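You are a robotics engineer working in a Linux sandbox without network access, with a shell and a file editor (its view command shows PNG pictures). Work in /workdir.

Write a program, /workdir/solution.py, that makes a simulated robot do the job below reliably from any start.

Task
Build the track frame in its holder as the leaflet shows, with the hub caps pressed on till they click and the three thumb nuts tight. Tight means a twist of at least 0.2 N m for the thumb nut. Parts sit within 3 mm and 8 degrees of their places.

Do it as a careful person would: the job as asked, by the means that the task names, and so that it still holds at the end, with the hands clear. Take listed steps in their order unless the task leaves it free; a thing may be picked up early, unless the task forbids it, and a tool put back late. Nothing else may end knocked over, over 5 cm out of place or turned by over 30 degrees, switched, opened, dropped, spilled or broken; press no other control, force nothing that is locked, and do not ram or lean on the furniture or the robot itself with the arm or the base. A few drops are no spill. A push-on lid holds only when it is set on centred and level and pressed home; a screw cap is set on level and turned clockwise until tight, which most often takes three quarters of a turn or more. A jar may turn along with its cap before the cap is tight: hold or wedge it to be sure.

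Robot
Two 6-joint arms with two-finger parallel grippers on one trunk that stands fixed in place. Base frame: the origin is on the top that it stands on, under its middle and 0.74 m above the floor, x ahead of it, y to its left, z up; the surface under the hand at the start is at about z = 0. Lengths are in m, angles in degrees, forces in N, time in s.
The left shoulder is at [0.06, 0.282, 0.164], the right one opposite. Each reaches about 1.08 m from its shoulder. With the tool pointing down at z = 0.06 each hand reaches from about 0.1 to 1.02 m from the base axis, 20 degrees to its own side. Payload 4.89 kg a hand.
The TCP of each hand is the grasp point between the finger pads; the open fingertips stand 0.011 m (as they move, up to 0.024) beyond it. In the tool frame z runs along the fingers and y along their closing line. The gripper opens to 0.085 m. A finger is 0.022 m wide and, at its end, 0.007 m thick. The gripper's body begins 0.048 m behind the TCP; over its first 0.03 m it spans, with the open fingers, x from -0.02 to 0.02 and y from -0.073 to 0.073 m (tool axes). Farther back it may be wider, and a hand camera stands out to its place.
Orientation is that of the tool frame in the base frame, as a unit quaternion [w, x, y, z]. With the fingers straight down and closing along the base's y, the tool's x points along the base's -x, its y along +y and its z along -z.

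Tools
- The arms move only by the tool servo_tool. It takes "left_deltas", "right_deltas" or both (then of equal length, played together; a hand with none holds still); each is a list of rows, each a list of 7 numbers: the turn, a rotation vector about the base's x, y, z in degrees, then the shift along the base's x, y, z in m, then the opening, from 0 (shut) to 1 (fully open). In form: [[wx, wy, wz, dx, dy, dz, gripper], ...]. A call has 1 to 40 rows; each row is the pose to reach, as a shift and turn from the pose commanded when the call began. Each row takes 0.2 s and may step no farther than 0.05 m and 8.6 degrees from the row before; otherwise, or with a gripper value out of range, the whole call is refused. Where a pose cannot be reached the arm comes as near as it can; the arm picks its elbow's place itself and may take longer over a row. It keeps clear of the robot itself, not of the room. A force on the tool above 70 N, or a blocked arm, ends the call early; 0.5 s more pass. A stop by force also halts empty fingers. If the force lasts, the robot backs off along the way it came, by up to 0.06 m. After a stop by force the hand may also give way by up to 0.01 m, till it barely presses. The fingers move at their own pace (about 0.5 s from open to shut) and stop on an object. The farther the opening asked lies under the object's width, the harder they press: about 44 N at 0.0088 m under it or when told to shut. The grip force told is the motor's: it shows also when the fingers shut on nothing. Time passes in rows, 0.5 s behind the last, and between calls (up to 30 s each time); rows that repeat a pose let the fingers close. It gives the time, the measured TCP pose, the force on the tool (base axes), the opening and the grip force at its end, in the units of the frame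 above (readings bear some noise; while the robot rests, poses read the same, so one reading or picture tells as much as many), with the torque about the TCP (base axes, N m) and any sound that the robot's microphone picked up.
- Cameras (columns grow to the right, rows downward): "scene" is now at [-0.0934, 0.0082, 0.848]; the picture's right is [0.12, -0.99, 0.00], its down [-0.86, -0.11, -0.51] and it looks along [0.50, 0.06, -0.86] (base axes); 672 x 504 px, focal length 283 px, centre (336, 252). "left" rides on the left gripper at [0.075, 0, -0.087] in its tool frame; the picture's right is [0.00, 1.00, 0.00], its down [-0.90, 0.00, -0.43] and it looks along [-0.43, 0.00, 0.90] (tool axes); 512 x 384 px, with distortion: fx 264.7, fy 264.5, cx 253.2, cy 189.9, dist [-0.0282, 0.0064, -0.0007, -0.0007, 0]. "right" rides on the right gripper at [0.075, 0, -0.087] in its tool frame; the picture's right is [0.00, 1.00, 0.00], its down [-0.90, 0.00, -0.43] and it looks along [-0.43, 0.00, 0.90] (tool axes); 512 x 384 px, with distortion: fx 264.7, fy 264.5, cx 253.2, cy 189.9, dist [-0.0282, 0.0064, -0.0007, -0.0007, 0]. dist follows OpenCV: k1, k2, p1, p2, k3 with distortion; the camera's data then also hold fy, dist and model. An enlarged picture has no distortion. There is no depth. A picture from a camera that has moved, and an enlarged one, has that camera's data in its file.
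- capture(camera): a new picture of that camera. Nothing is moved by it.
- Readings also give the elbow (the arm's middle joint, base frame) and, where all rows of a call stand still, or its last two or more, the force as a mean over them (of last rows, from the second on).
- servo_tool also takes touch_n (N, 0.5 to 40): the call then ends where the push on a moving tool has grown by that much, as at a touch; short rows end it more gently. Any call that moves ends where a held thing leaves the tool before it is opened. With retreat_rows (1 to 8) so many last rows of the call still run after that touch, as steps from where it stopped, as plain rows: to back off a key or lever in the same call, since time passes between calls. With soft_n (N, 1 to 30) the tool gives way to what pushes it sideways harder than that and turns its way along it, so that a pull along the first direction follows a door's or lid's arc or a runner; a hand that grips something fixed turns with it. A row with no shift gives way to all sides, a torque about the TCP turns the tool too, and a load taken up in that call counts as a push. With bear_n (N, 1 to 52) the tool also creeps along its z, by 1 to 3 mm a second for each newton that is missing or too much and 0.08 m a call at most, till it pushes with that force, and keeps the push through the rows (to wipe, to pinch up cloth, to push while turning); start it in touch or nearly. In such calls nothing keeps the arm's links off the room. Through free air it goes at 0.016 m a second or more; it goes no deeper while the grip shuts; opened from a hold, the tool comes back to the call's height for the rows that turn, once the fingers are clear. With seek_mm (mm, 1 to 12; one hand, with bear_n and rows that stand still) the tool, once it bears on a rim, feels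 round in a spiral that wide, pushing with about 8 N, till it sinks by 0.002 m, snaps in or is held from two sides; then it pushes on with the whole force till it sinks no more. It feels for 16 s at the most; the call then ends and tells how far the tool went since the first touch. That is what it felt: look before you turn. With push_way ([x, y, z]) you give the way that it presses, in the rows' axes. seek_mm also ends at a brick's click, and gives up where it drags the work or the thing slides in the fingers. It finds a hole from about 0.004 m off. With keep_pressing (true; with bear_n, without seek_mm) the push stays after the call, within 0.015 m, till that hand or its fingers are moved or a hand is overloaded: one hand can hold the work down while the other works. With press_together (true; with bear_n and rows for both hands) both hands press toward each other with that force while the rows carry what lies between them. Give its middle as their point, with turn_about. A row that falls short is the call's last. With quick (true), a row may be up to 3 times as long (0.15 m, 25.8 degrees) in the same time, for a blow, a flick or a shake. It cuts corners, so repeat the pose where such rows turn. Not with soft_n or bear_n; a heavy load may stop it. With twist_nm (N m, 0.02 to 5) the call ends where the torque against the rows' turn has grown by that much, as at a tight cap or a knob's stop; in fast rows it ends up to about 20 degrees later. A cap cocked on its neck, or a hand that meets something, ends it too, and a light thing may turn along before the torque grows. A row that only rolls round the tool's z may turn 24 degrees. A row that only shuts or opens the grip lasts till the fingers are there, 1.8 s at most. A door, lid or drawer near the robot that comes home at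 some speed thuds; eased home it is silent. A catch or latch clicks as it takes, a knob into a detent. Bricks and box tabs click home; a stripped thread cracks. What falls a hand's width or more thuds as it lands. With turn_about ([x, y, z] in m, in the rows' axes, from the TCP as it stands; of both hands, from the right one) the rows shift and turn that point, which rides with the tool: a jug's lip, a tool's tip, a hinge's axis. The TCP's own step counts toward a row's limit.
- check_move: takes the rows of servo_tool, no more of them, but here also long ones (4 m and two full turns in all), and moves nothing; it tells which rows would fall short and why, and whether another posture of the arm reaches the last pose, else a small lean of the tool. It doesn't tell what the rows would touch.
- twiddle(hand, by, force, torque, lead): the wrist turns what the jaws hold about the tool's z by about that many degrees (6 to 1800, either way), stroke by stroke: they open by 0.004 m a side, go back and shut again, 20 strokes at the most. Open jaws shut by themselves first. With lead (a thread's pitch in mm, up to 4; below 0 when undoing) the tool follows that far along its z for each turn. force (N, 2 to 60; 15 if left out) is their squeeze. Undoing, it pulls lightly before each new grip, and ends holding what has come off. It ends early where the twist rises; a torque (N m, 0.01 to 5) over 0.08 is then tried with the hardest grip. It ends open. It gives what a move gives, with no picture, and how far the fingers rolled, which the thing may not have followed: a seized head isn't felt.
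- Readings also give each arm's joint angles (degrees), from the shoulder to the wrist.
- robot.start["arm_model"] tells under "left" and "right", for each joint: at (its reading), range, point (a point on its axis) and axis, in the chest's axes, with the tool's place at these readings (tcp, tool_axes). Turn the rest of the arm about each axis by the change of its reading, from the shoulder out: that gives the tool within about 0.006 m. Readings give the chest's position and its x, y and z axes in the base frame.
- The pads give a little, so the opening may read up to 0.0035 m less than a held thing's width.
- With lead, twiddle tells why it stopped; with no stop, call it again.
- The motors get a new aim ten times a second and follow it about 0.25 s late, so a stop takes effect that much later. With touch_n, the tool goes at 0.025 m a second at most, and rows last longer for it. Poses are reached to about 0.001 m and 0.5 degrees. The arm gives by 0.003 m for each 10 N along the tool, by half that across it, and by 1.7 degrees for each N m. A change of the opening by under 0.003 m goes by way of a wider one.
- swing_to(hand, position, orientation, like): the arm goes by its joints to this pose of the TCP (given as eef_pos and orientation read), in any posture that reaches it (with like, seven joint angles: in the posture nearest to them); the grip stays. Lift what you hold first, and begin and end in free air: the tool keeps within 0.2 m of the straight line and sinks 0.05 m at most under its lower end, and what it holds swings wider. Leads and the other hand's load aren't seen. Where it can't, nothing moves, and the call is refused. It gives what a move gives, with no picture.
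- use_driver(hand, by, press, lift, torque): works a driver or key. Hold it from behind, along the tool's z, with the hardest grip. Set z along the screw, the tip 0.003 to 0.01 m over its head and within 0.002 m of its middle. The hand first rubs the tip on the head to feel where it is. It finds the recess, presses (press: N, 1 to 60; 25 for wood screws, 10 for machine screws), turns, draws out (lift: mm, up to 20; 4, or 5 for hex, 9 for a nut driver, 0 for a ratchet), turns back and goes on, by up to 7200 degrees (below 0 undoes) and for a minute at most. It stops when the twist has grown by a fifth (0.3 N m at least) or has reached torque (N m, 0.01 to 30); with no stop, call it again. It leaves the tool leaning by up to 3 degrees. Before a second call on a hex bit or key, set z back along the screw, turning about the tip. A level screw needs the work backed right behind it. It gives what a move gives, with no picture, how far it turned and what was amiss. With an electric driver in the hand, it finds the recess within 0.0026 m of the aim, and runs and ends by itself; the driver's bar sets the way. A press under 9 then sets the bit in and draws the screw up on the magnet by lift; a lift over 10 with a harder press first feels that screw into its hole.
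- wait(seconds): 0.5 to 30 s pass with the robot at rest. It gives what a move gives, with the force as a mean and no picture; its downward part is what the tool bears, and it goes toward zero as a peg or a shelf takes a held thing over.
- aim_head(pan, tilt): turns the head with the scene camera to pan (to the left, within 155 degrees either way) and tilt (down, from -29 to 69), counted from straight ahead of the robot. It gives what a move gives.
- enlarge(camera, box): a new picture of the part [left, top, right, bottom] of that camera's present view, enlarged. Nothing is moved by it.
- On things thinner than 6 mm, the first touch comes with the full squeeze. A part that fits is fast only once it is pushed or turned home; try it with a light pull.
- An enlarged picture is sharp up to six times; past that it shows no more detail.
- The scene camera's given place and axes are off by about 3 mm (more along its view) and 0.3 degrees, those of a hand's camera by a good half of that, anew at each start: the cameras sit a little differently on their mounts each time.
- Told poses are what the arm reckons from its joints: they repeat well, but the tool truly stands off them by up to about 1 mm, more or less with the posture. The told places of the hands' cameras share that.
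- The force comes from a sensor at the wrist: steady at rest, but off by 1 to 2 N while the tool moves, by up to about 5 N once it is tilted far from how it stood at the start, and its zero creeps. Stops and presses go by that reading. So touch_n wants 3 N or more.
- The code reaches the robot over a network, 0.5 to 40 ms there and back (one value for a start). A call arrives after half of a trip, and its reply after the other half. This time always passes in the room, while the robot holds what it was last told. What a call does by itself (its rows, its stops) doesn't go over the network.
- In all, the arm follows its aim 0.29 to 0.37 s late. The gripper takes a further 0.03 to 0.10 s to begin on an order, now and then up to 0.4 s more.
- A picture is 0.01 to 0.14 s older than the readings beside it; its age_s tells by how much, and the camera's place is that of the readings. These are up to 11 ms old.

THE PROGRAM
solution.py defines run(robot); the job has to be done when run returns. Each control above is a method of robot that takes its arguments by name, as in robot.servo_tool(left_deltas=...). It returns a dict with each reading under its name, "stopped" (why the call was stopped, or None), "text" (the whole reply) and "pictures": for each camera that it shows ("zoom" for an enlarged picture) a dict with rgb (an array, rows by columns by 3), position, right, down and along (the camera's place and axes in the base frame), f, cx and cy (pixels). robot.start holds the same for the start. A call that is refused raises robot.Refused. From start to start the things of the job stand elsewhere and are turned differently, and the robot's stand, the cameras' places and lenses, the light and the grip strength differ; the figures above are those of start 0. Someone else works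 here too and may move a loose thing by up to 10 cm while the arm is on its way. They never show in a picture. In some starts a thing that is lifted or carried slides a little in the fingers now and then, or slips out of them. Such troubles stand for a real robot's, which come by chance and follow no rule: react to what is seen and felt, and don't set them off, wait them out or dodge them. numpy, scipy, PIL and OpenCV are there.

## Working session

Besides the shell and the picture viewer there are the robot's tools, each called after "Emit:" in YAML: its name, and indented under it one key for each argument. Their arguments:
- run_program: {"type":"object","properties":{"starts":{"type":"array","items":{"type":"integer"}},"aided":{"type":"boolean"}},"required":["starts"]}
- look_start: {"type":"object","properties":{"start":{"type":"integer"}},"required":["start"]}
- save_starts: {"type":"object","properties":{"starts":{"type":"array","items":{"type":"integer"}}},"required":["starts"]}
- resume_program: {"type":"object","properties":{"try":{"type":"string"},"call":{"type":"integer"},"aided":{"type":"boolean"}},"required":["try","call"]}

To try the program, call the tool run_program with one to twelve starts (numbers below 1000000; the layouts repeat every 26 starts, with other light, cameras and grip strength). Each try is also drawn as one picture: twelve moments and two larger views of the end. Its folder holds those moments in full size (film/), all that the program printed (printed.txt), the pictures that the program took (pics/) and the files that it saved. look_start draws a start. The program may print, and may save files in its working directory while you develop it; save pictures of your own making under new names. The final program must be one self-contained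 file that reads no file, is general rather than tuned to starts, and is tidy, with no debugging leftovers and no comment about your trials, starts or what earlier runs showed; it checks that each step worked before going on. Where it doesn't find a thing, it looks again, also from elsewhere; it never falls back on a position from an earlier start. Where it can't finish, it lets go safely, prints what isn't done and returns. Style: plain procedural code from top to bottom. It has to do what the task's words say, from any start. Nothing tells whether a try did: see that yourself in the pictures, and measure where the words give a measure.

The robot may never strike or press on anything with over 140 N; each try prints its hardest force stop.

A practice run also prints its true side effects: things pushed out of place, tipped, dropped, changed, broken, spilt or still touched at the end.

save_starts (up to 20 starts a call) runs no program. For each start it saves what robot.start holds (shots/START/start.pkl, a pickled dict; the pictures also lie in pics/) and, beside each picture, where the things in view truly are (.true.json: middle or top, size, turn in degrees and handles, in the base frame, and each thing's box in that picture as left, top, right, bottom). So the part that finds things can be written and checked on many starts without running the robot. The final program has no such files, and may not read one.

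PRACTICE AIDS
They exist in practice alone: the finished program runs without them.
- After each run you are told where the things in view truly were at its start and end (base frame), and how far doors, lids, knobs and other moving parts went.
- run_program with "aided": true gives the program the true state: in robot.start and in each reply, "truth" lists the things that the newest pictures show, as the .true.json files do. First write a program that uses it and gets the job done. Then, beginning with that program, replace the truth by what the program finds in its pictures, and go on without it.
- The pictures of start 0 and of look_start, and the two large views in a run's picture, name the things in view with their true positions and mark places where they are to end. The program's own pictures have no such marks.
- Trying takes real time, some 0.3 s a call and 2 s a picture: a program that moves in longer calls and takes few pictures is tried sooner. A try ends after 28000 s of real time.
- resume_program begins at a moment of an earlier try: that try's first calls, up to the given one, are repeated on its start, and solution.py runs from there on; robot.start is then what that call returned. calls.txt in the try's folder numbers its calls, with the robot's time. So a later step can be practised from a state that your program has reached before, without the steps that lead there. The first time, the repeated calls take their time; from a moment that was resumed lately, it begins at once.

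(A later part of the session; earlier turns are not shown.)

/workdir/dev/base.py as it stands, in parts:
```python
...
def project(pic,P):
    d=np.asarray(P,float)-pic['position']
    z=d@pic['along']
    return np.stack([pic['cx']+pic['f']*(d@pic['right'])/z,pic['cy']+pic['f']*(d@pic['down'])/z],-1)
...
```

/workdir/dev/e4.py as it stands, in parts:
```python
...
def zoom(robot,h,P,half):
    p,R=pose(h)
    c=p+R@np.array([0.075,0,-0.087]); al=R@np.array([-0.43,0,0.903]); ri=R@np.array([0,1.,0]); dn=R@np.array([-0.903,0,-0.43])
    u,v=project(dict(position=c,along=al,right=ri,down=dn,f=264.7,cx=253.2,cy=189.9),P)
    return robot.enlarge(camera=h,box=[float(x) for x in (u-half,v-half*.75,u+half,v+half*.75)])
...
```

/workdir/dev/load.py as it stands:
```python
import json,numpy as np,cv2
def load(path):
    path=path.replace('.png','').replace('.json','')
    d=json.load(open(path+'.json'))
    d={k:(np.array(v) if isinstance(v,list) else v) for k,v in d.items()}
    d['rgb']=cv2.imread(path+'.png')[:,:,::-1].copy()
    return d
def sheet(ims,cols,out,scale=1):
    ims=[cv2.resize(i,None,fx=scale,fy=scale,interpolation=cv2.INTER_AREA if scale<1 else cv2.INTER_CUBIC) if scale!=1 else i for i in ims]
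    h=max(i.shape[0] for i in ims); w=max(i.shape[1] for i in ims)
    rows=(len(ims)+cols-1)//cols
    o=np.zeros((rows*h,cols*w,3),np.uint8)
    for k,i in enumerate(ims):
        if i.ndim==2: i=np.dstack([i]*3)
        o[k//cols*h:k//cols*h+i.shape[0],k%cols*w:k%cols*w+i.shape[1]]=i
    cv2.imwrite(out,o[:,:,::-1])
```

```bash
cd /workdir/dev; python3 -c "
from load import *
import glob
for s,o in ((0,'a'),(12,'b')):
    f=sorted(glob.glob(f'../runs/008_start{s}/pics/*zoom.png')); print([x[-12:-9] for x in f])
    sheet([load(n)['rgb'] for n in f],3,f'/tmp/{o}.png',0.9)
"
```

```text
['008', '012', '014', '029', '033', '035', '050', '054', '056']
['009', '013', '015', '033', '037', '039', '054', '058', '060']
```

View /tmp/a.png

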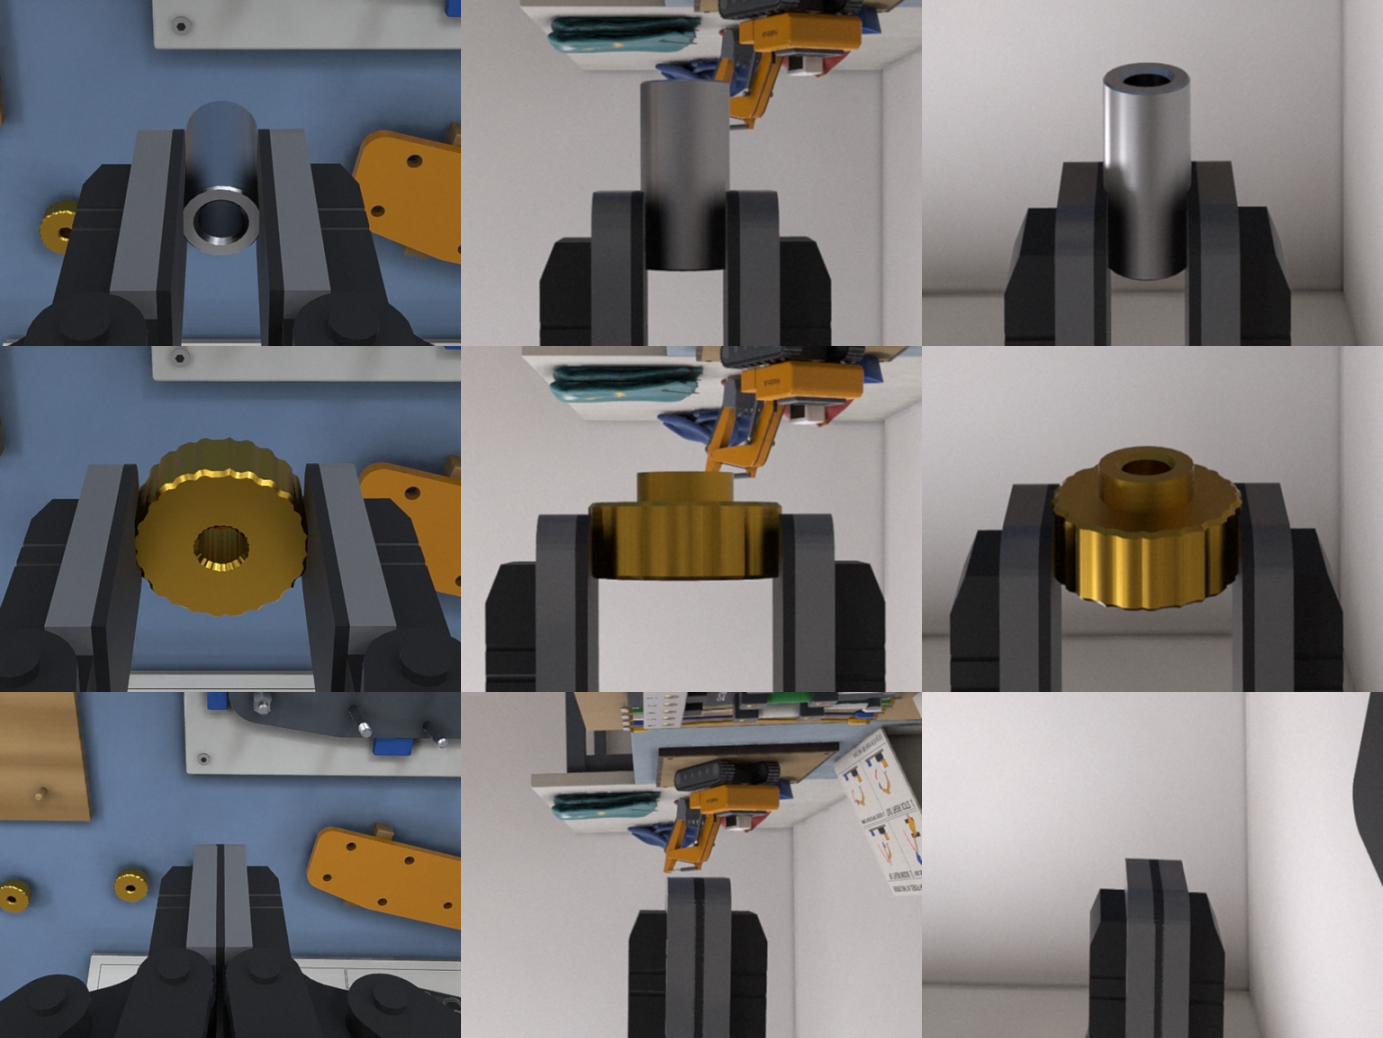

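View /tmp/b.png

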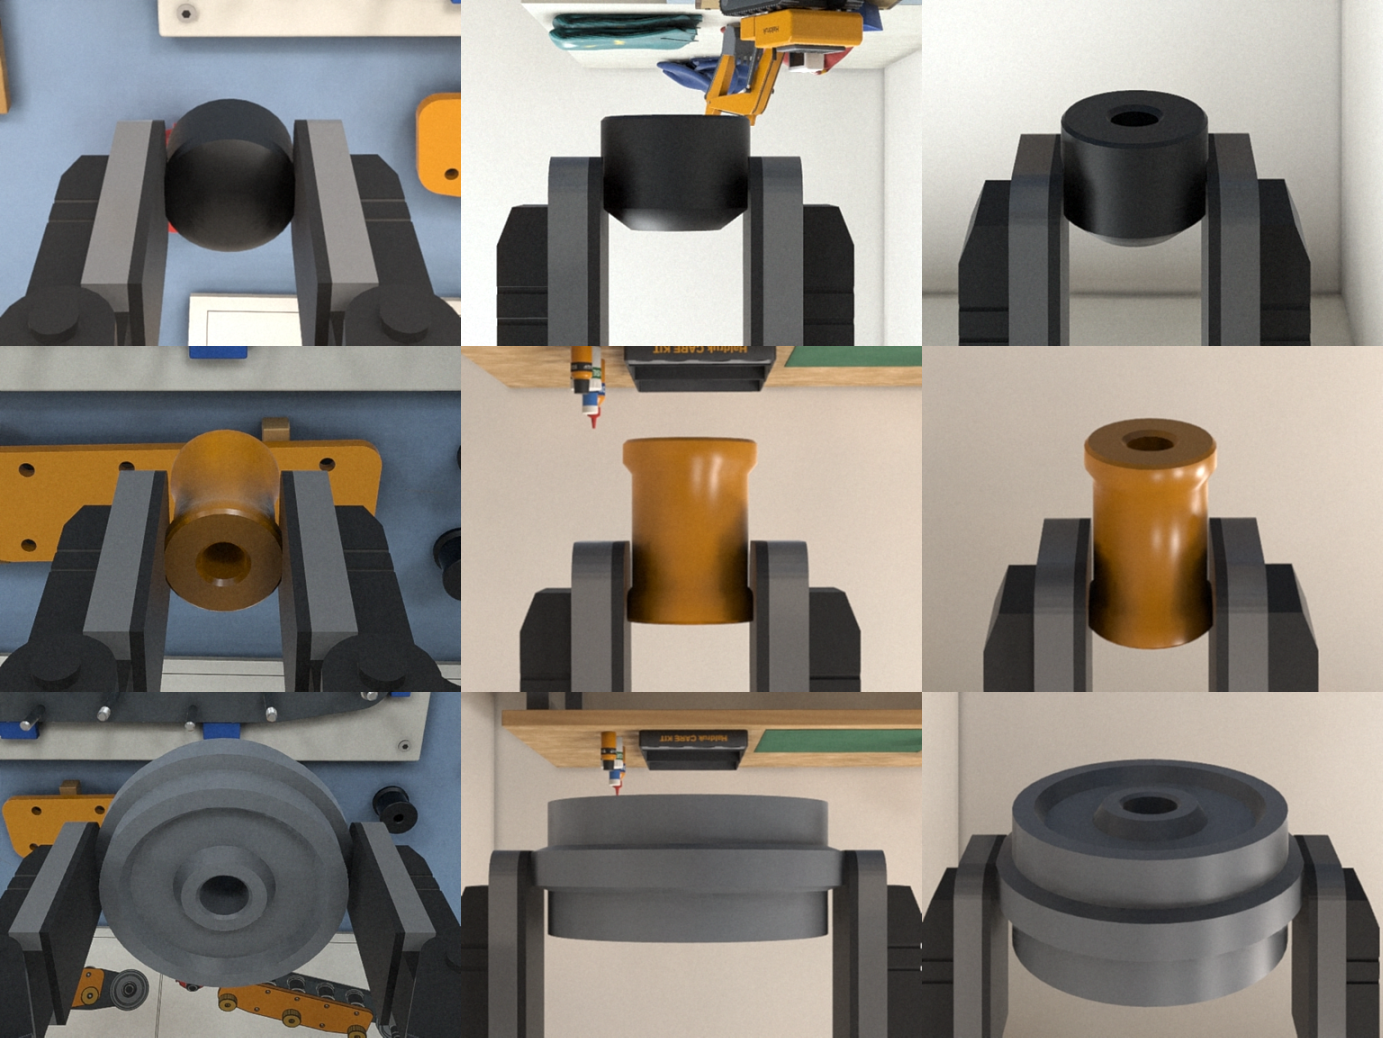

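```bash
cd /workdir
cat > dev/pins0.py <<'E'
from base import *; from load import *
from scipy.optimize import least_squares
import glob
def ring(pic,P,half=0.006,res=0.0001):
    g=np.arange(-half,half+1e-9,res); X,Y=np.meshgrid(g,g,indexing='ij')
    uv=project(pic,np.stack([P[0]+X,P[1]+Y,X*0+P[2]],-1)).astype(np.float32)-0.5
    if uv.min()<0 or uv[...,0].max()>511 or uv[...,1].max()>383: return None
    im=cv2.remap(pic['rgb'].astype(np.float32),uv[...,0],uv[...,1],cv2.INTER_CUBIC)
    im=cv2.GaussianBlur(np.sqrt(np.clip(im,0,None)),(0,0),1.2)
    return im,g
F=np.array([0.355,0.05])
pins=[(0,.149,.055),(0,-.149,.055)]+[(-.018,u,.049) for u in(-.088,-.044,0,.044,.088)]+[(.014,u,.06) for u in (-.094,0,.094)]+[(.020,u,.049) for u in(-.047,.047)]
pics=[load(f) for f in sorted(glob.glob('../runs/005_start0/pics/0[456]*zoom.png'))[:9]]
ims=[]
for pic in pics:
    for v,u,z in pins:
        r=ring(pic,[F[0]+v,F[1]+u-0.006,z])
        if r: ims.append((r[0]**2).clip(0,255).astype(np.uint8))
print(len(ims)); sheet(ims,12,'/tmp/a.png')
E
cd dev; python3 pins0.py
```

```text
39
```

View /tmp/a.png

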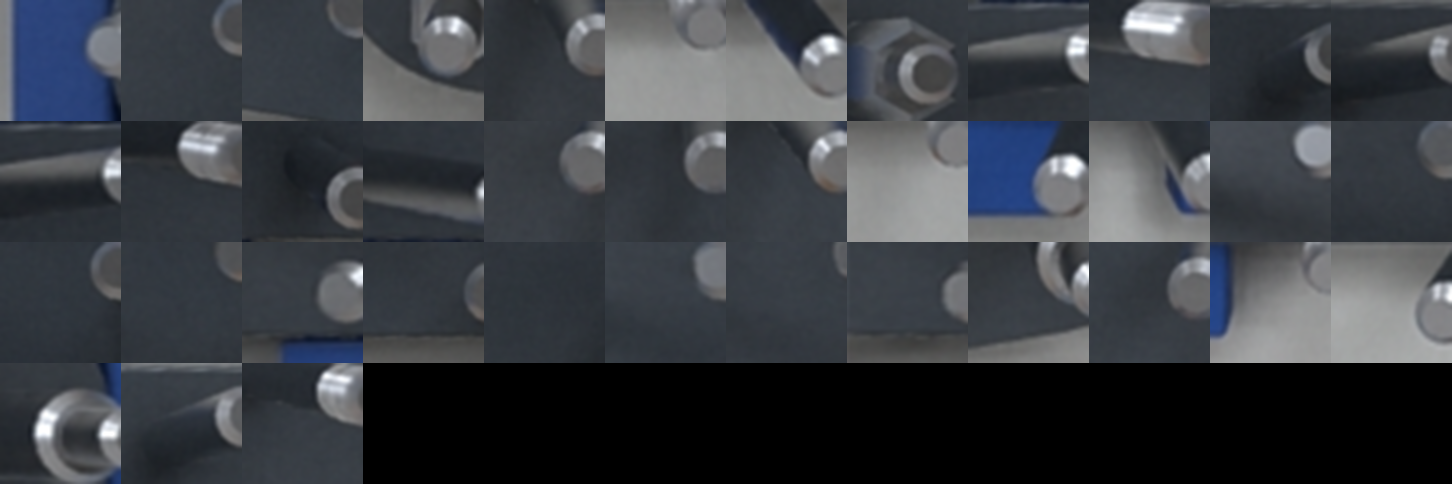

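```bash
cd /workdir/dev; cat > p1_head.py <<'E'
"""Build the track frame in its holder, step by step as the leaflet shows."""
import cv2
import numpy as np
from scipy.optimize import least_squares
from scipy.spatial.transform import Rotation

MM = 0.001
UP = np.array([0.0, 0.0, 1.0])
HANDS = ('left', 'right')
DOWN = np.diag([-1.0, 1.0, -1.0])

# The kit, in mm. Every round part is a solid of revolution about its own z, counted from its foot:
# 'solid' lists (z0, z1, inner radius, outer radius), 'rings' its edges (z, radius) and 'sides' its
# round walls (z0, z1, radius). 'grip' is the width between the pads and 'tip' the fingertips' height.
PARTS = {
    'sleeve': dict(height=25, radius=6, grip=12, tip=13, either_way=True,
                   solid=[(0, 25, 3.3, 6)], sides=[(0.5, 24.5, 6)],
                   rings=[(24.6, 6), (25, 4.1), (24.2, 3.3), (0.4, 6), (0, 4.1), (0.8, 3.3)]),
    'roller': dict(height=24, radius=13, grip=26, tip=15, either_way=True,
                   solid=[(0, 3, 3.3, 13), (3, 21, 3.3, 11), (21, 24, 3.3, 13)], sides=[(5, 19, 11)],
                   rings=[(23.5, 13), (24, 4.1), (23.2, 3.3), (21.5, 13), (0.5, 13), (0, 4.1), (0.8, 3.3), (2.5, 13)]),
    'top roller': dict(height=24, radius=9, grip=18, tip=13, either_way=True,
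                       solid=[(0, 3, 3.3, 9), (3, 21, 3.3, 8), (21, 24, 3.3, 9)], sides=[(5, 19, 8)],
                       rings=[(23.5, 9), (24, 4.1), (23.2, 3.3), (0.5, 9), (0, 4.1), (0.8, 3.3)]),
    'idler': dict(height=24, radius=29, grip=58, tip=6, either_way=True,
                  solid=[(0, 24, 23, 26), (4, 20, 5.3, 26), (8.5, 15.5, 5.3, 29), (0, 24, 5.3, 9)],
                  sides=[(0, 8.5, 26), (15.5, 24, 26), (8.5, 15.5, 29)],
                  rings=[(24, 26), (24, 22.5), (23.2, 5.3), (24, 9), (15.5, 29), (8.5, 29),
                         (0, 26), (0, 22.5), (0.8, 5.3), (0, 9)]),
    'sprocket': dict(height=24, radius=28.5, grip=44, tip=14, either_way=False,
                     solid=[(0, 24, 5.5, 22), (0, 10, 5.5, 25)], sides=[(12, 23.5, 22)],
                     rings=[(23.7, 22), (0, 22)]),
    'cap': dict(height=15, radius=10, grip=20, tip=4, either_way=False,
                solid=[(0, 12, 3, 10), (9, 12, 0, 10), (12, 13.3, 0, 8.5), (13.3, 14.5, 0, 7)], sides=[(0.7, 12, 10)],
                rings=[(12, 10), (0.7, 10), (0, 3.7)]),
    'nut': dict(height=14, radius=13, grip=25.6, tip=3, either_way=False,
                solid=[(0, 4, 3.2, 6.5), (4, 14, 3.2, 12.7)], sides=[(4.5, 13.5, 12.8), (0.3, 4, 6.5)],
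                rings=[(13.6, 12.7), (14, 4.0), (4.4, 12.7), (0.2, 6.5), (0, 3.8)]),
}
PIN = dict(height=0, solid=[(-30, -0.8, 0, 3), (-0.8, 0, 0, 2.3)], sides=[(-7, -1, 3)], rings=[(0, 2.1), (-0.9, 3)])


# ---------------------------------------------------------------- small geometry

def unit(v):
    v = np.asarray(v, float)
    return v / np.linalg.norm(v, axis=-1, keepdims=True)


def turn(axis, degrees):
    return Rotation.from_rotvec(np.radians(degrees) * np.asarray(axis, float)).as_matrix()


def rotvec(R):
    return Rotation.from_matrix(R).as_rotvec(degrees=True)


def heading(degrees):
    return np.array([np.cos(np.radians(degrees)), np.sin(np.radians(degrees)), 0.0])


def wrap(degrees, period=360.0):
    return (degrees + period / 2) % period - period / 2


def angle_between(a, b):
    return np.degrees(np.arccos(np.clip(np.dot(a, b), -1, 1)))


def basis(axis):
    """Two unit vectors square to the axis and to each other."""
    first = unit(np.cross(axis, (1.0, 0, 0) if abs(axis[0]) < 0.8 else (0, 1.0, 0)))
    return first, np.cross(axis, first)


def level_tool(yaw):
    """Fingers straight down; at yaw 0 the hand's camera is on the robot's side."""
    return turn(UP, yaw) @ DOWN

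E
cat > p2_edges.py <<'E'

# ---------------------------------------------------------------- pictures and edges
# A view is a dict: rgb, eye (the camera's place), axes (columns right, down, along), f and centre.

def project(view, points):
    local = (np.asarray(points, float) - view['eye']) @ view['axes']
    return view['centre'] + view['f'] * local[..., :2] / np.maximum(local[..., 2:], 1e-3)


def rays(view, pixels):
    flat = (np.asarray(pixels, float) - view['centre']) / view['f']
    return np.concatenate([flat, np.ones_like(flat[..., :1])], -1) @ view['axes'].T


def onto_level(view, pixels, z):
    ray = rays(view, pixels)
    return view['eye'] + ray * (z - view['eye'][2]) / ray[..., 2:]


def inside(view, pixels, margin=0):
    rows, columns = view['rgb'].shape[:2]
    return ((pixels[..., 0] >= margin) & (pixels[..., 0] <= columns - 1 - margin)
            & (pixels[..., 1] >= margin) & (pixels[..., 1] <= rows - 1 - margin))


def pick_pixels(image, pixels):
    pixels = np.asarray(pixels, np.float32)
    return cv2.remap(image, pixels[..., 0], pixels[..., 1], cv2.INTER_LINEAR, borderMode=cv2.BORDER_REPLICATE)


def gradients(view):
    if 'gradients' not in view:
        image = np.sqrt(cv2.GaussianBlur(view['rgb'].astype(np.float32), (0, 0), 1.0) + 4)
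        view['gradients'] = [cv2.Sobel(image, cv2.CV_32F, 1 - k, k, scale=1 / 8) for k in (0, 1)]
    return view['gradients']


def edge_strength(gx, gy, nx, ny):
    """How strong an edge with this normal is; edges that run another way count for little."""
    across = np.sqrt(((gx * nx + gy * ny) ** 2).mean(-1))
    along = np.sqrt(((gy * nx - gx * ny) ** 2).mean(-1))
    return np.maximum(across - 0.6 * along, 0)


def hidden_by_box(eye, points, box):
    """Whether the line from the eye to each point passes through a box (middle, axes, half sizes)."""
    middle, axes, half = box
    start = (eye - middle) @ axes
    step = (points - eye) @ axes
    step = np.where(np.abs(step) < 1e-9, 1e-9, step)
    a, b = (-half - start) / step, (half - start) / step
    enter, leave = np.minimum(a, b).max(-1), np.maximum(a, b).min(-1)
    return (enter < leave) & (enter < 1) & (leave > 0)


def outline(view, shape, middle, axis):
    """The edges of a round body that this view shows: points, their pixels and their normals there."""
    e1, e2 = basis(axis)
    foot = middle - axis * shape['height'] / 2 * MM
    points, tangents = [], []
    for z, r in shape['rings']:
        angles = np.linspace(0, 2 * np.pi, int(np.clip(r * 7, 32, 84)), endpoint=False)[:, None]
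        points.append(foot + (axis * z + r * (np.cos(angles) * e1 + np.sin(angles) * e2)) * MM)
        tangents.append(np.cos(angles) * e2 - np.sin(angles) * e1)
    to_eye = (view['eye'] - foot) / MM
    away = np.hypot(to_eye @ e1, to_eye @ e2)
    for z0, z1, r in shape['sides']:
        if away > 1.3 * r:
            heights = np.linspace(z0, z1, int((z1 - z0) * 1.1) + 2)[:, None]
            for sign in (-1, 1):
                angle = np.arctan2(to_eye @ e2, to_eye @ e1) + sign * np.arccos(r / away)
                points.append(foot + (axis * heights + r * (np.cos(angle) * e1 + np.sin(angle) * e2)) * MM)
                tangents.append(np.tile(axis, (len(heights), 1)))
    points, tangents = np.vstack(points), np.vstack(tangents)
    steps = np.geomspace(0.8, 60, 22)[:, None, None] * MM
    march = (points + steps * unit(view['eye'] - points) - foot) / MM
    z, r = march @ axis, np.hypot(march @ e1, march @ e2)
    seen = np.ones(len(points), bool)
    for z0, z1, inner, outer in shape['solid']:
        seen &= ~((z > z0 + 0.05) & (z < z1 - 0.05) & (r > inner + 0.9 * (inner > 0)) & (r < outer - 0.25)).any(0)
    for box in view.get('blocks', ()):
        seen &= ~hidden_by_box(view['eye'], points, box)
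    pixels = project(view, points)
    along = project(view, points + tangents * 1e-4) - pixels
    normals = np.stack([-along[:, 1], along[:, 0]], 1) / (np.linalg.norm(along, axis=1, keepdims=True) + 1e-9)
    seen &= inside(view, pixels, 3)
    return points[seen], pixels[seen], normals[seen]


def match_map(view, pixels, normals, reach):
    """How well an outline fits the picture's edges for every shift of up to reach pixels."""
    if 'directed' not in view:
        gx, gy = gradients(view)
        maps = [edge_strength(gx, gy, np.float32(np.cos(a)), np.float32(np.sin(a))) for a in np.arange(8) * np.pi / 8]
        view['directed'] = [cv2.GaussianBlur(m / (m + np.float32(0.1)), (0, 0), 0.8) for m in maps]
    padded = [cv2.copyMakeBorder(m, reach, reach, reach, reach, cv2.BORDER_CONSTANT) for m in view['directed']]
    bins = np.round(np.arctan2(normals[:, 1], normals[:, 0]) / (np.pi / 8)).astype(int) % 8
    total = np.zeros((2 * reach + 1, 2 * reach + 1), np.float32)
    for (u, v), k in zip(np.round(pixels).astype(int), bins):
        total += padded[k][v:v + 2 * reach + 1, u:u + 2 * reach + 1]
    return total / max(len(pixels), 1)


def slide_to_fit(view, shape, middle, axis, reach):
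    """The place on the same level, within reach (m), at which the body's outline fits best."""
    _, pixels, normals = outline(view, shape, middle, axis)
    if len(pixels) < 12:
        return middle
    span = int(np.clip(reach * view['f'] / np.linalg.norm(middle - view['eye']), 2, 90))
    score = match_map(view, pixels, normals, span)
    v, u = np.unravel_index(score.argmax(), score.shape)
    return onto_level(view, project(view, middle) + (u - span, v - span), middle[2])


def nearest_edges(view, pixels, normals, reach):
    """For each point the offset along its normal to the likeliest edge, and that edge's strength."""
    offsets = np.arange(-np.ceil(reach) - 1, np.ceil(reach) + 2)
    line = pixels[:, None] + offsets[None, :, None] * normals[:, None]
    gx, gy = (pick_pixels(g, line) for g in gradients(view))
    strength = edge_strength(gx, gy, normals[:, 0, None, None], normals[:, 1, None, None])
    before, here, after = strength[:, :-2], strength[:, 1:-1], strength[:, 2:]
    peak = np.where((here >= before) & (here > after), here, 0)
    best = (peak / (peak + 0.1) * np.exp(-(offsets[1:-1] / reach) ** 2)).argmax(1)
    rows = np.arange(len(pixels))
    a, b, c = before[rows, best], here[rows, best], after[rows, best]
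    fine = np.clip(0.5 * (a - c) / np.minimum(a - 2 * b + c, -1e-9), -0.5, 0.5)
    return offsets[1:-1][best] + fine, peak[rows, best]


def fit_body(views, shape, middle, axis, play, lean=0.0, reaches=(1.0, 0.7, 0.5, 0.35, 0.3)):
    """Moves a round body until its outline lies on the edges in the views.

    play holds, as rows, the shifts (m) that are likely; lean is the likely turn of the axis in degrees.
    Returns the middle, the axis, the share of the outline that was found and its length in points.
    """
    play = np.asarray(play, float)
    start, start_axis = np.array(middle, float), np.array(axis, float)
    swings = np.array(basis(start_axis)) * np.radians(max(lean, 1e-4))
    amounts = np.zeros(len(play) + 2)
    share, count = 0.0, 0
    for reach in reaches:
        rows, gaps, weights, found = [], [], [], []
        for view in views:
            points, pixels, normals = outline(view, shape, middle, axis)
            if len(points) < 8:
                continue
            scale = view['f'] / np.linalg.norm(middle - view['eye'])
            span = max(reach * MM * scale, 1.5)
            offset, strength = nearest_edges(view, pixels, normals, span)
            slope = np.stack([((project(view, points + e * 1e-5) - pixels) * normals).sum(1) for e in np.eye(3)], 1) / 1e-5
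            rows.append(np.hstack([slope @ play.T, np.cross(points - middle, slope) @ swings.T]) / scale)
            gaps.append(offset / scale)
            weights.append(strength / (strength + 0.06) / (1 + (offset / (0.5 * span)) ** 2))
            found.append(np.clip(strength / 0.06, 0, 1) * (np.abs(offset) < max(0.3 * MM * scale, 1.2)))
        if not rows:
            return middle, axis, 0.0, 0
        rows, gaps, weights = np.vstack(rows), np.concatenate(gaps), np.concatenate(weights) / (0.5 * MM) ** 2
        amounts += np.linalg.solve(rows.T @ (rows * weights[:, None]) + np.eye(len(amounts)), rows.T @ (weights * gaps) - amounts)
        middle = start + amounts[:-2] @ play
        axis = Rotation.from_rotvec(amounts[-2:] @ swings).apply(start_axis)
        share, count = float(np.concatenate(found).mean()), len(gaps)
    return middle, axis, share, count

E
cat > dv.py <<'E'
import glob,json,os
from load import load,sheet
_src=''.join(open(f).read() for f in sorted(glob.glob(os.path.dirname(os.path.abspath(__file__))+'/p[0-9]*_*.py')))
exec(compile(_src,'sol','exec'))
def lv(path):
    p=load(path)
    A=np.stack([p['right'],p['down'],p['along']],1); u,_,vt=np.linalg.svd(A)
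    rgb=p['rgb']; f=p['f']; c=np.array([p['cx'],p['cy']])-0.5
    if 'dist' in p:
        K=np.array([[f,0,c[0]],[0,p['fy'],c[1]],[0,0,1]]); K2=K.copy(); K2[1,1]=f
        rgb=cv2.undistort(rgb,K,p['dist'],None,K2)
    return dict(rgb=rgb,eye=p['position'],axes=u@vt,f=f,centre=c)
def draw(view,shape,m,a,col=(0,255,0),im=None,scale=1):
    im=cv2.resize(view['rgb'],None,fx=scale,fy=scale,interpolation=cv2.INTER_CUBIC) if im is None else im
    _,px,_=outline(view,shape,m,a)
    for u,v in np.round((px+0.5)*scale-0.5).astype(int): im[v:v+1,u:u+1]=col
    return im
def crop(view,im,m,half,scale=1,out=None):
    u,v=(project(view,m)+.5)*scale; r=int(half*view['f']/np.linalg.norm(m-view['eye'])*scale)
    c=cv2.getRectSubPix(im,(2*r,2*r),(float(round(u))+.5,float(round(v))+.5))
    return cv2.resize(c,(out,out),interpolation=cv2.INTER_NEAREST if out>2*r else cv2.INTER_AREA) if out else c
E
cat > pins1.py <<'E'
from dv import *
F=np.array([0.355,0.05,0])
pins=np.array([(0,.15,.052),(0,-.15,.052)]+[(-.019,u,.048) for u in(-.088,-.044,0,.044,.088)]+[(.012,u,.06) for u in (-.094,0,.094)]+[(.020,u,.048) for u in(-.047,.047)])
fs=sorted(glob.glob('../runs/005_start0/pics/0[456]*zoom.png'))[:9]+[f'../runs/004_start0/pics/{n:03d}_zoom.png' for n in (3,6,9,13,15,17,20)]
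views=[lv(f) for f in fs]
cam=np.zeros(6)
def adj(v,cam):
    w=dict(v); w['eye']=v['eye']+v['axes']@cam[:3]; w['axes']=v['axes']@Rotation.from_rotvec(cam[3:]).as_matrix(); return w
for it in range(3):
    obs=[];ims=[]
    for i,v0 in enumerate(views):
        gradients(v0); v=adj(v0,cam)
        for k,p in enumerate(pins):
            P=F+p
            if not inside(v,project(v,P),14): continue
            m=slide_to_fit(v,PIN,P,UP,0.005 if it==0 else 0.0015); v0['directed']=v['directed']
            m,a,sh,n=fit_body([v],PIN,m,UP,np.eye(3)[:2]*0.002,reaches=(.5,.35,.3))
            obs.append((i,k,project(v,m),sh)); ims.append(crop(v,draw(v,PIN,m,a,scale=3),m,0.006,3,120))
    def res(x):
        c=x[:6]; P=x[6:].reshape(-1,3); r=[]
        for i,k,px,sh in obs:
            v=adj(views[i],c); r+=list((project(v,F+P[k])-px)*np.linalg.norm(F+P[k]-v['eye'])/v['f']*1000)
        return np.r_[r,c[:3]/0.002*.1,c[3:]/0.003*.1,(P-pins).ravel()*5]
    s=least_squares(res,np.r_[cam,pins.ravel()],loss='soft_l1',f_scale=0.1,x_scale=0.001)
    cam=s.x[:6]; pins=s.x[6:].reshape(-1,3); r=s.fun[:2*len(obs)]
    print(it,len(obs),np.median(abs(r)).round(3),abs(r).max().round(2),(cam[:3]*1000).round(2),np.degrees(cam[3:]).round(2),np.percentile([o[3] for o in obs],[0,10,50]).round(2))
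print((pins*1000).round(2)); sheet(ims,12,'/tmp/a.png')
E
python3 pins1.py
```

```text
0 55 0.074 3.5 [ 0.62 -0.34  0.29] [-0.08  0.22  0.09] [0.52 0.72 0.85]
1 54 0.066 0.63 [ 0.64 -0.31  0.17] [-0.09  0.22  0.09] [0.69 0.73 0.85]
2 54 0.065 0.65 [ 0.6  -0.29  0.04] [-0.11  0.23  0.09] [0.68 0.73 0.83]
[[ 1.4000e-01  1.5238e+02  5.2970e+01]
 [ 8.0000e-02 -1.5180e+02  5.2650e+01]
 [-1.9980e+01 -8.7610e+01  5.1290e+01]
 [-1.9970e+01 -4.3700e+01  5.1370e+01]
 [-2.0040e+01  3.2000e-01  5.1430e+01]
 [-1.9880e+01  4.4350e+01  5.1350e+01]
 [-1.9830e+01  8.8290e+01  5.1240e+01]
 [ 1.0140e+01 -9.4610e+01  6.1290e+01]
 [ 1.0100e+01  3.1000e-01  6.1250e+01]
 [ 1.0290e+01  9.5260e+01  6.1230e+01]
 [ 2.0100e+01 -4.7710e+01  5.1480e+01]
 [ 2.0260e+01  4.8320e+01  5.1350e+01]]
```

View /tmp/a.png

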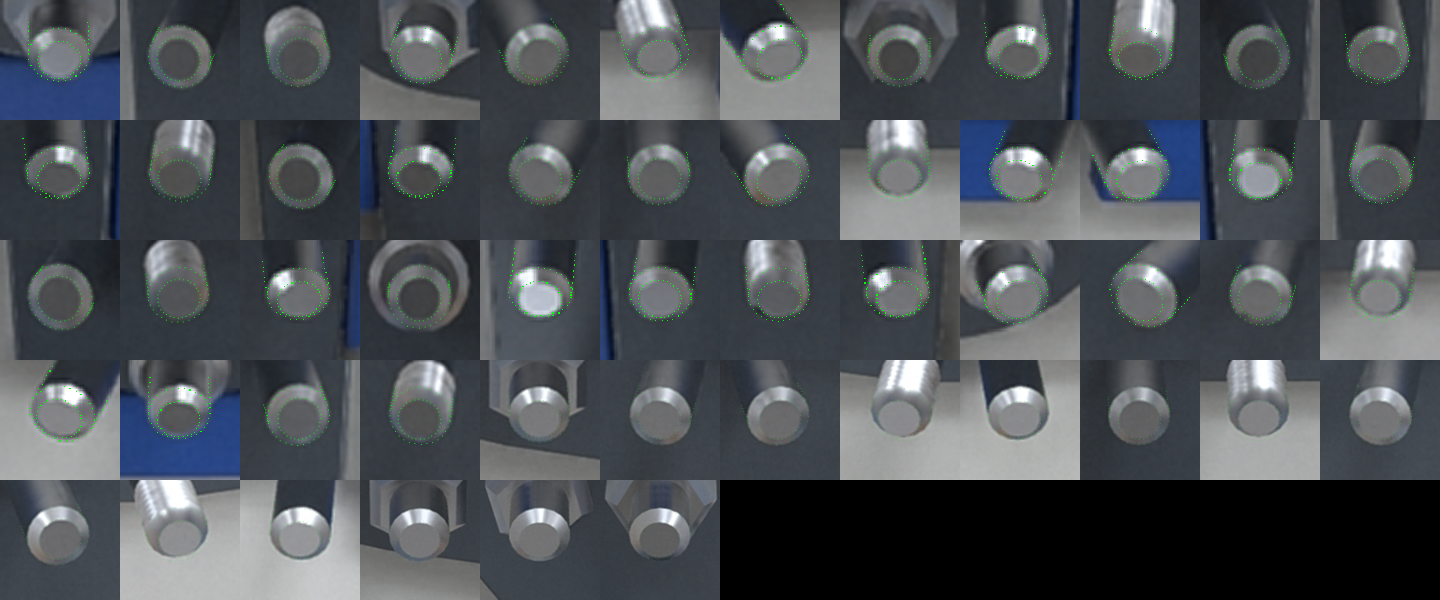

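```bash
cd /workdir; ls dev; cat dev/p1_head.py
```

```text
base.py
dv.py
e1.py
e2.py
e3.py
e4.py
load.py
p1_head.py
p2_edges.py
pins0.py
pins1.py
"""Build the track frame in its holder, step by step as the leaflet shows."""
import cv2
import numpy as np
from scipy.optimize import least_squares
from scipy.spatial.transform import Rotation

MM = 0.001
UP = np.array([0.0, 0.0, 1.0])
HANDS = ('left', 'right')
DOWN = np.diag([-1.0, 1.0, -1.0])

# The kit, in mm. Every round part is a solid of revolution about its own z, counted from its foot:
# 'solid' lists (z0, z1, inner radius, outer radius), 'rings' its edges (z, radius) and 'sides' its
# round walls (z0, z1, radius). 'grip' is the width between the pads and 'tip' the fingertips' height.
PARTS = {
    'sleeve': dict(height=25, radius=6, grip=12, tip=13, either_way=True,
                   solid=[(0, 25, 3.3, 6)], sides=[(0.5, 24.5, 6)],
                   rings=[(24.6, 6), (25, 4.1), (24.2, 3.3), (0.4, 6), (0, 4.1), (0.8, 3.3)]),
    'roller': dict(height=24, radius=13, grip=26, tip=15, either_way=True,
                   solid=[(0, 3, 3.3, 13), (3, 21, 3.3, 11), (21, 24, 3.3, 13)], sides=[(5, 19, 11)],
                   rings=[(23.5, 13), (24, 4.1), (23.2, 3.3), (21.5, 13), (0.5, 13), (0, 4.1), (0.8, 3.3), (2.5, 13)]),
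    'top roller': dict(height=24, radius=9, grip=18, tip=13, either_way=True,
                       solid=[(0, 3, 3.3, 9), (3, 21, 3.3, 8), (21, 24, 3.3, 9)], sides=[(5, 19, 8)],
                       rings=[(23.5, 9), (24, 4.1), (23.2, 3.3), (0.5, 9), (0, 4.1), (0.8, 3.3)]),
    'idler': dict(height=24, radius=29, grip=58, tip=6, either_way=True,
                  solid=[(0, 24, 23, 26), (4, 20, 5.3, 26), (8.5, 15.5, 5.3, 29), (0, 24, 5.3, 9)],
                  sides=[(0, 8.5, 26), (15.5, 24, 26), (8.5, 15.5, 29)],
                  rings=[(24, 26), (24, 22.5), (23.2, 5.3), (24, 9), (15.5, 29), (8.5, 29),
                         (0, 26), (0, 22.5), (0.8, 5.3), (0, 9)]),
    'sprocket': dict(height=24, radius=28.5, grip=44, tip=14, either_way=False,
                     solid=[(0, 24, 5.5, 22), (0, 10, 5.5, 25)], sides=[(12, 23.5, 22)],
                     rings=[(23.7, 22), (0, 22)]),
    'cap': dict(height=15, radius=10, grip=20, tip=4, either_way=False,
                solid=[(0, 12, 3, 10), (9, 12, 0, 10), (12, 13.3, 0, 8.5), (13.3, 14.5, 0, 7)], sides=[(0.7, 12, 10)],
                rings=[(12, 10), (0.7, 10), (0, 3.7)]),
    'nut': dict(height=14, radius=13, grip=25.6, tip=3, either_way=False,
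                solid=[(0, 4, 3.2, 6.5), (4, 14, 3.2, 12.7)], sides=[(4.5, 13.5, 12.8), (0.3, 4, 6.5)],
                rings=[(13.6, 12.7), (14, 4.0), (4.4, 12.7), (0.2, 6.5), (0, 3.8)]),
}
PIN = dict(height=0, solid=[(-30, -0.8, 0, 3), (-0.8, 0, 0, 2.3)], sides=[(-7, -1, 3)], rings=[(0, 2.1), (-0.9, 3)])


# ---------------------------------------------------------------- small geometry

def unit(v):
    v = np.asarray(v, float)
    return v / np.linalg.norm(v, axis=-1, keepdims=True)


def turn(axis, degrees):
    return Rotation.from_rotvec(np.radians(degrees) * np.asarray(axis, float)).as_matrix()


def rotvec(R):
    return Rotation.from_matrix(R).as_rotvec(degrees=True)


def heading(degrees):
    return np.array([np.cos(np.radians(degrees)), np.sin(np.radians(degrees)), 0.0])


def wrap(degrees, period=360.0):
    return (degrees + period / 2) % period - period / 2


def angle_between(a, b):
    return np.degrees(np.arccos(np.clip(np.dot(a, b), -1, 1)))


def basis(axis):
    """Two unit vectors square to the axis and to each other."""
    first = unit(np.cross(axis, (1.0, 0, 0) if abs(axis[0]) < 0.8 else (0, 1.0, 0)))
    return first, np.cross(axis, first)


def level_tool(yaw):
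    """Fingers straight down; at yaw 0 the hand's camera is on the robot's side."""
    return turn(UP, yaw) @ DOWN
```

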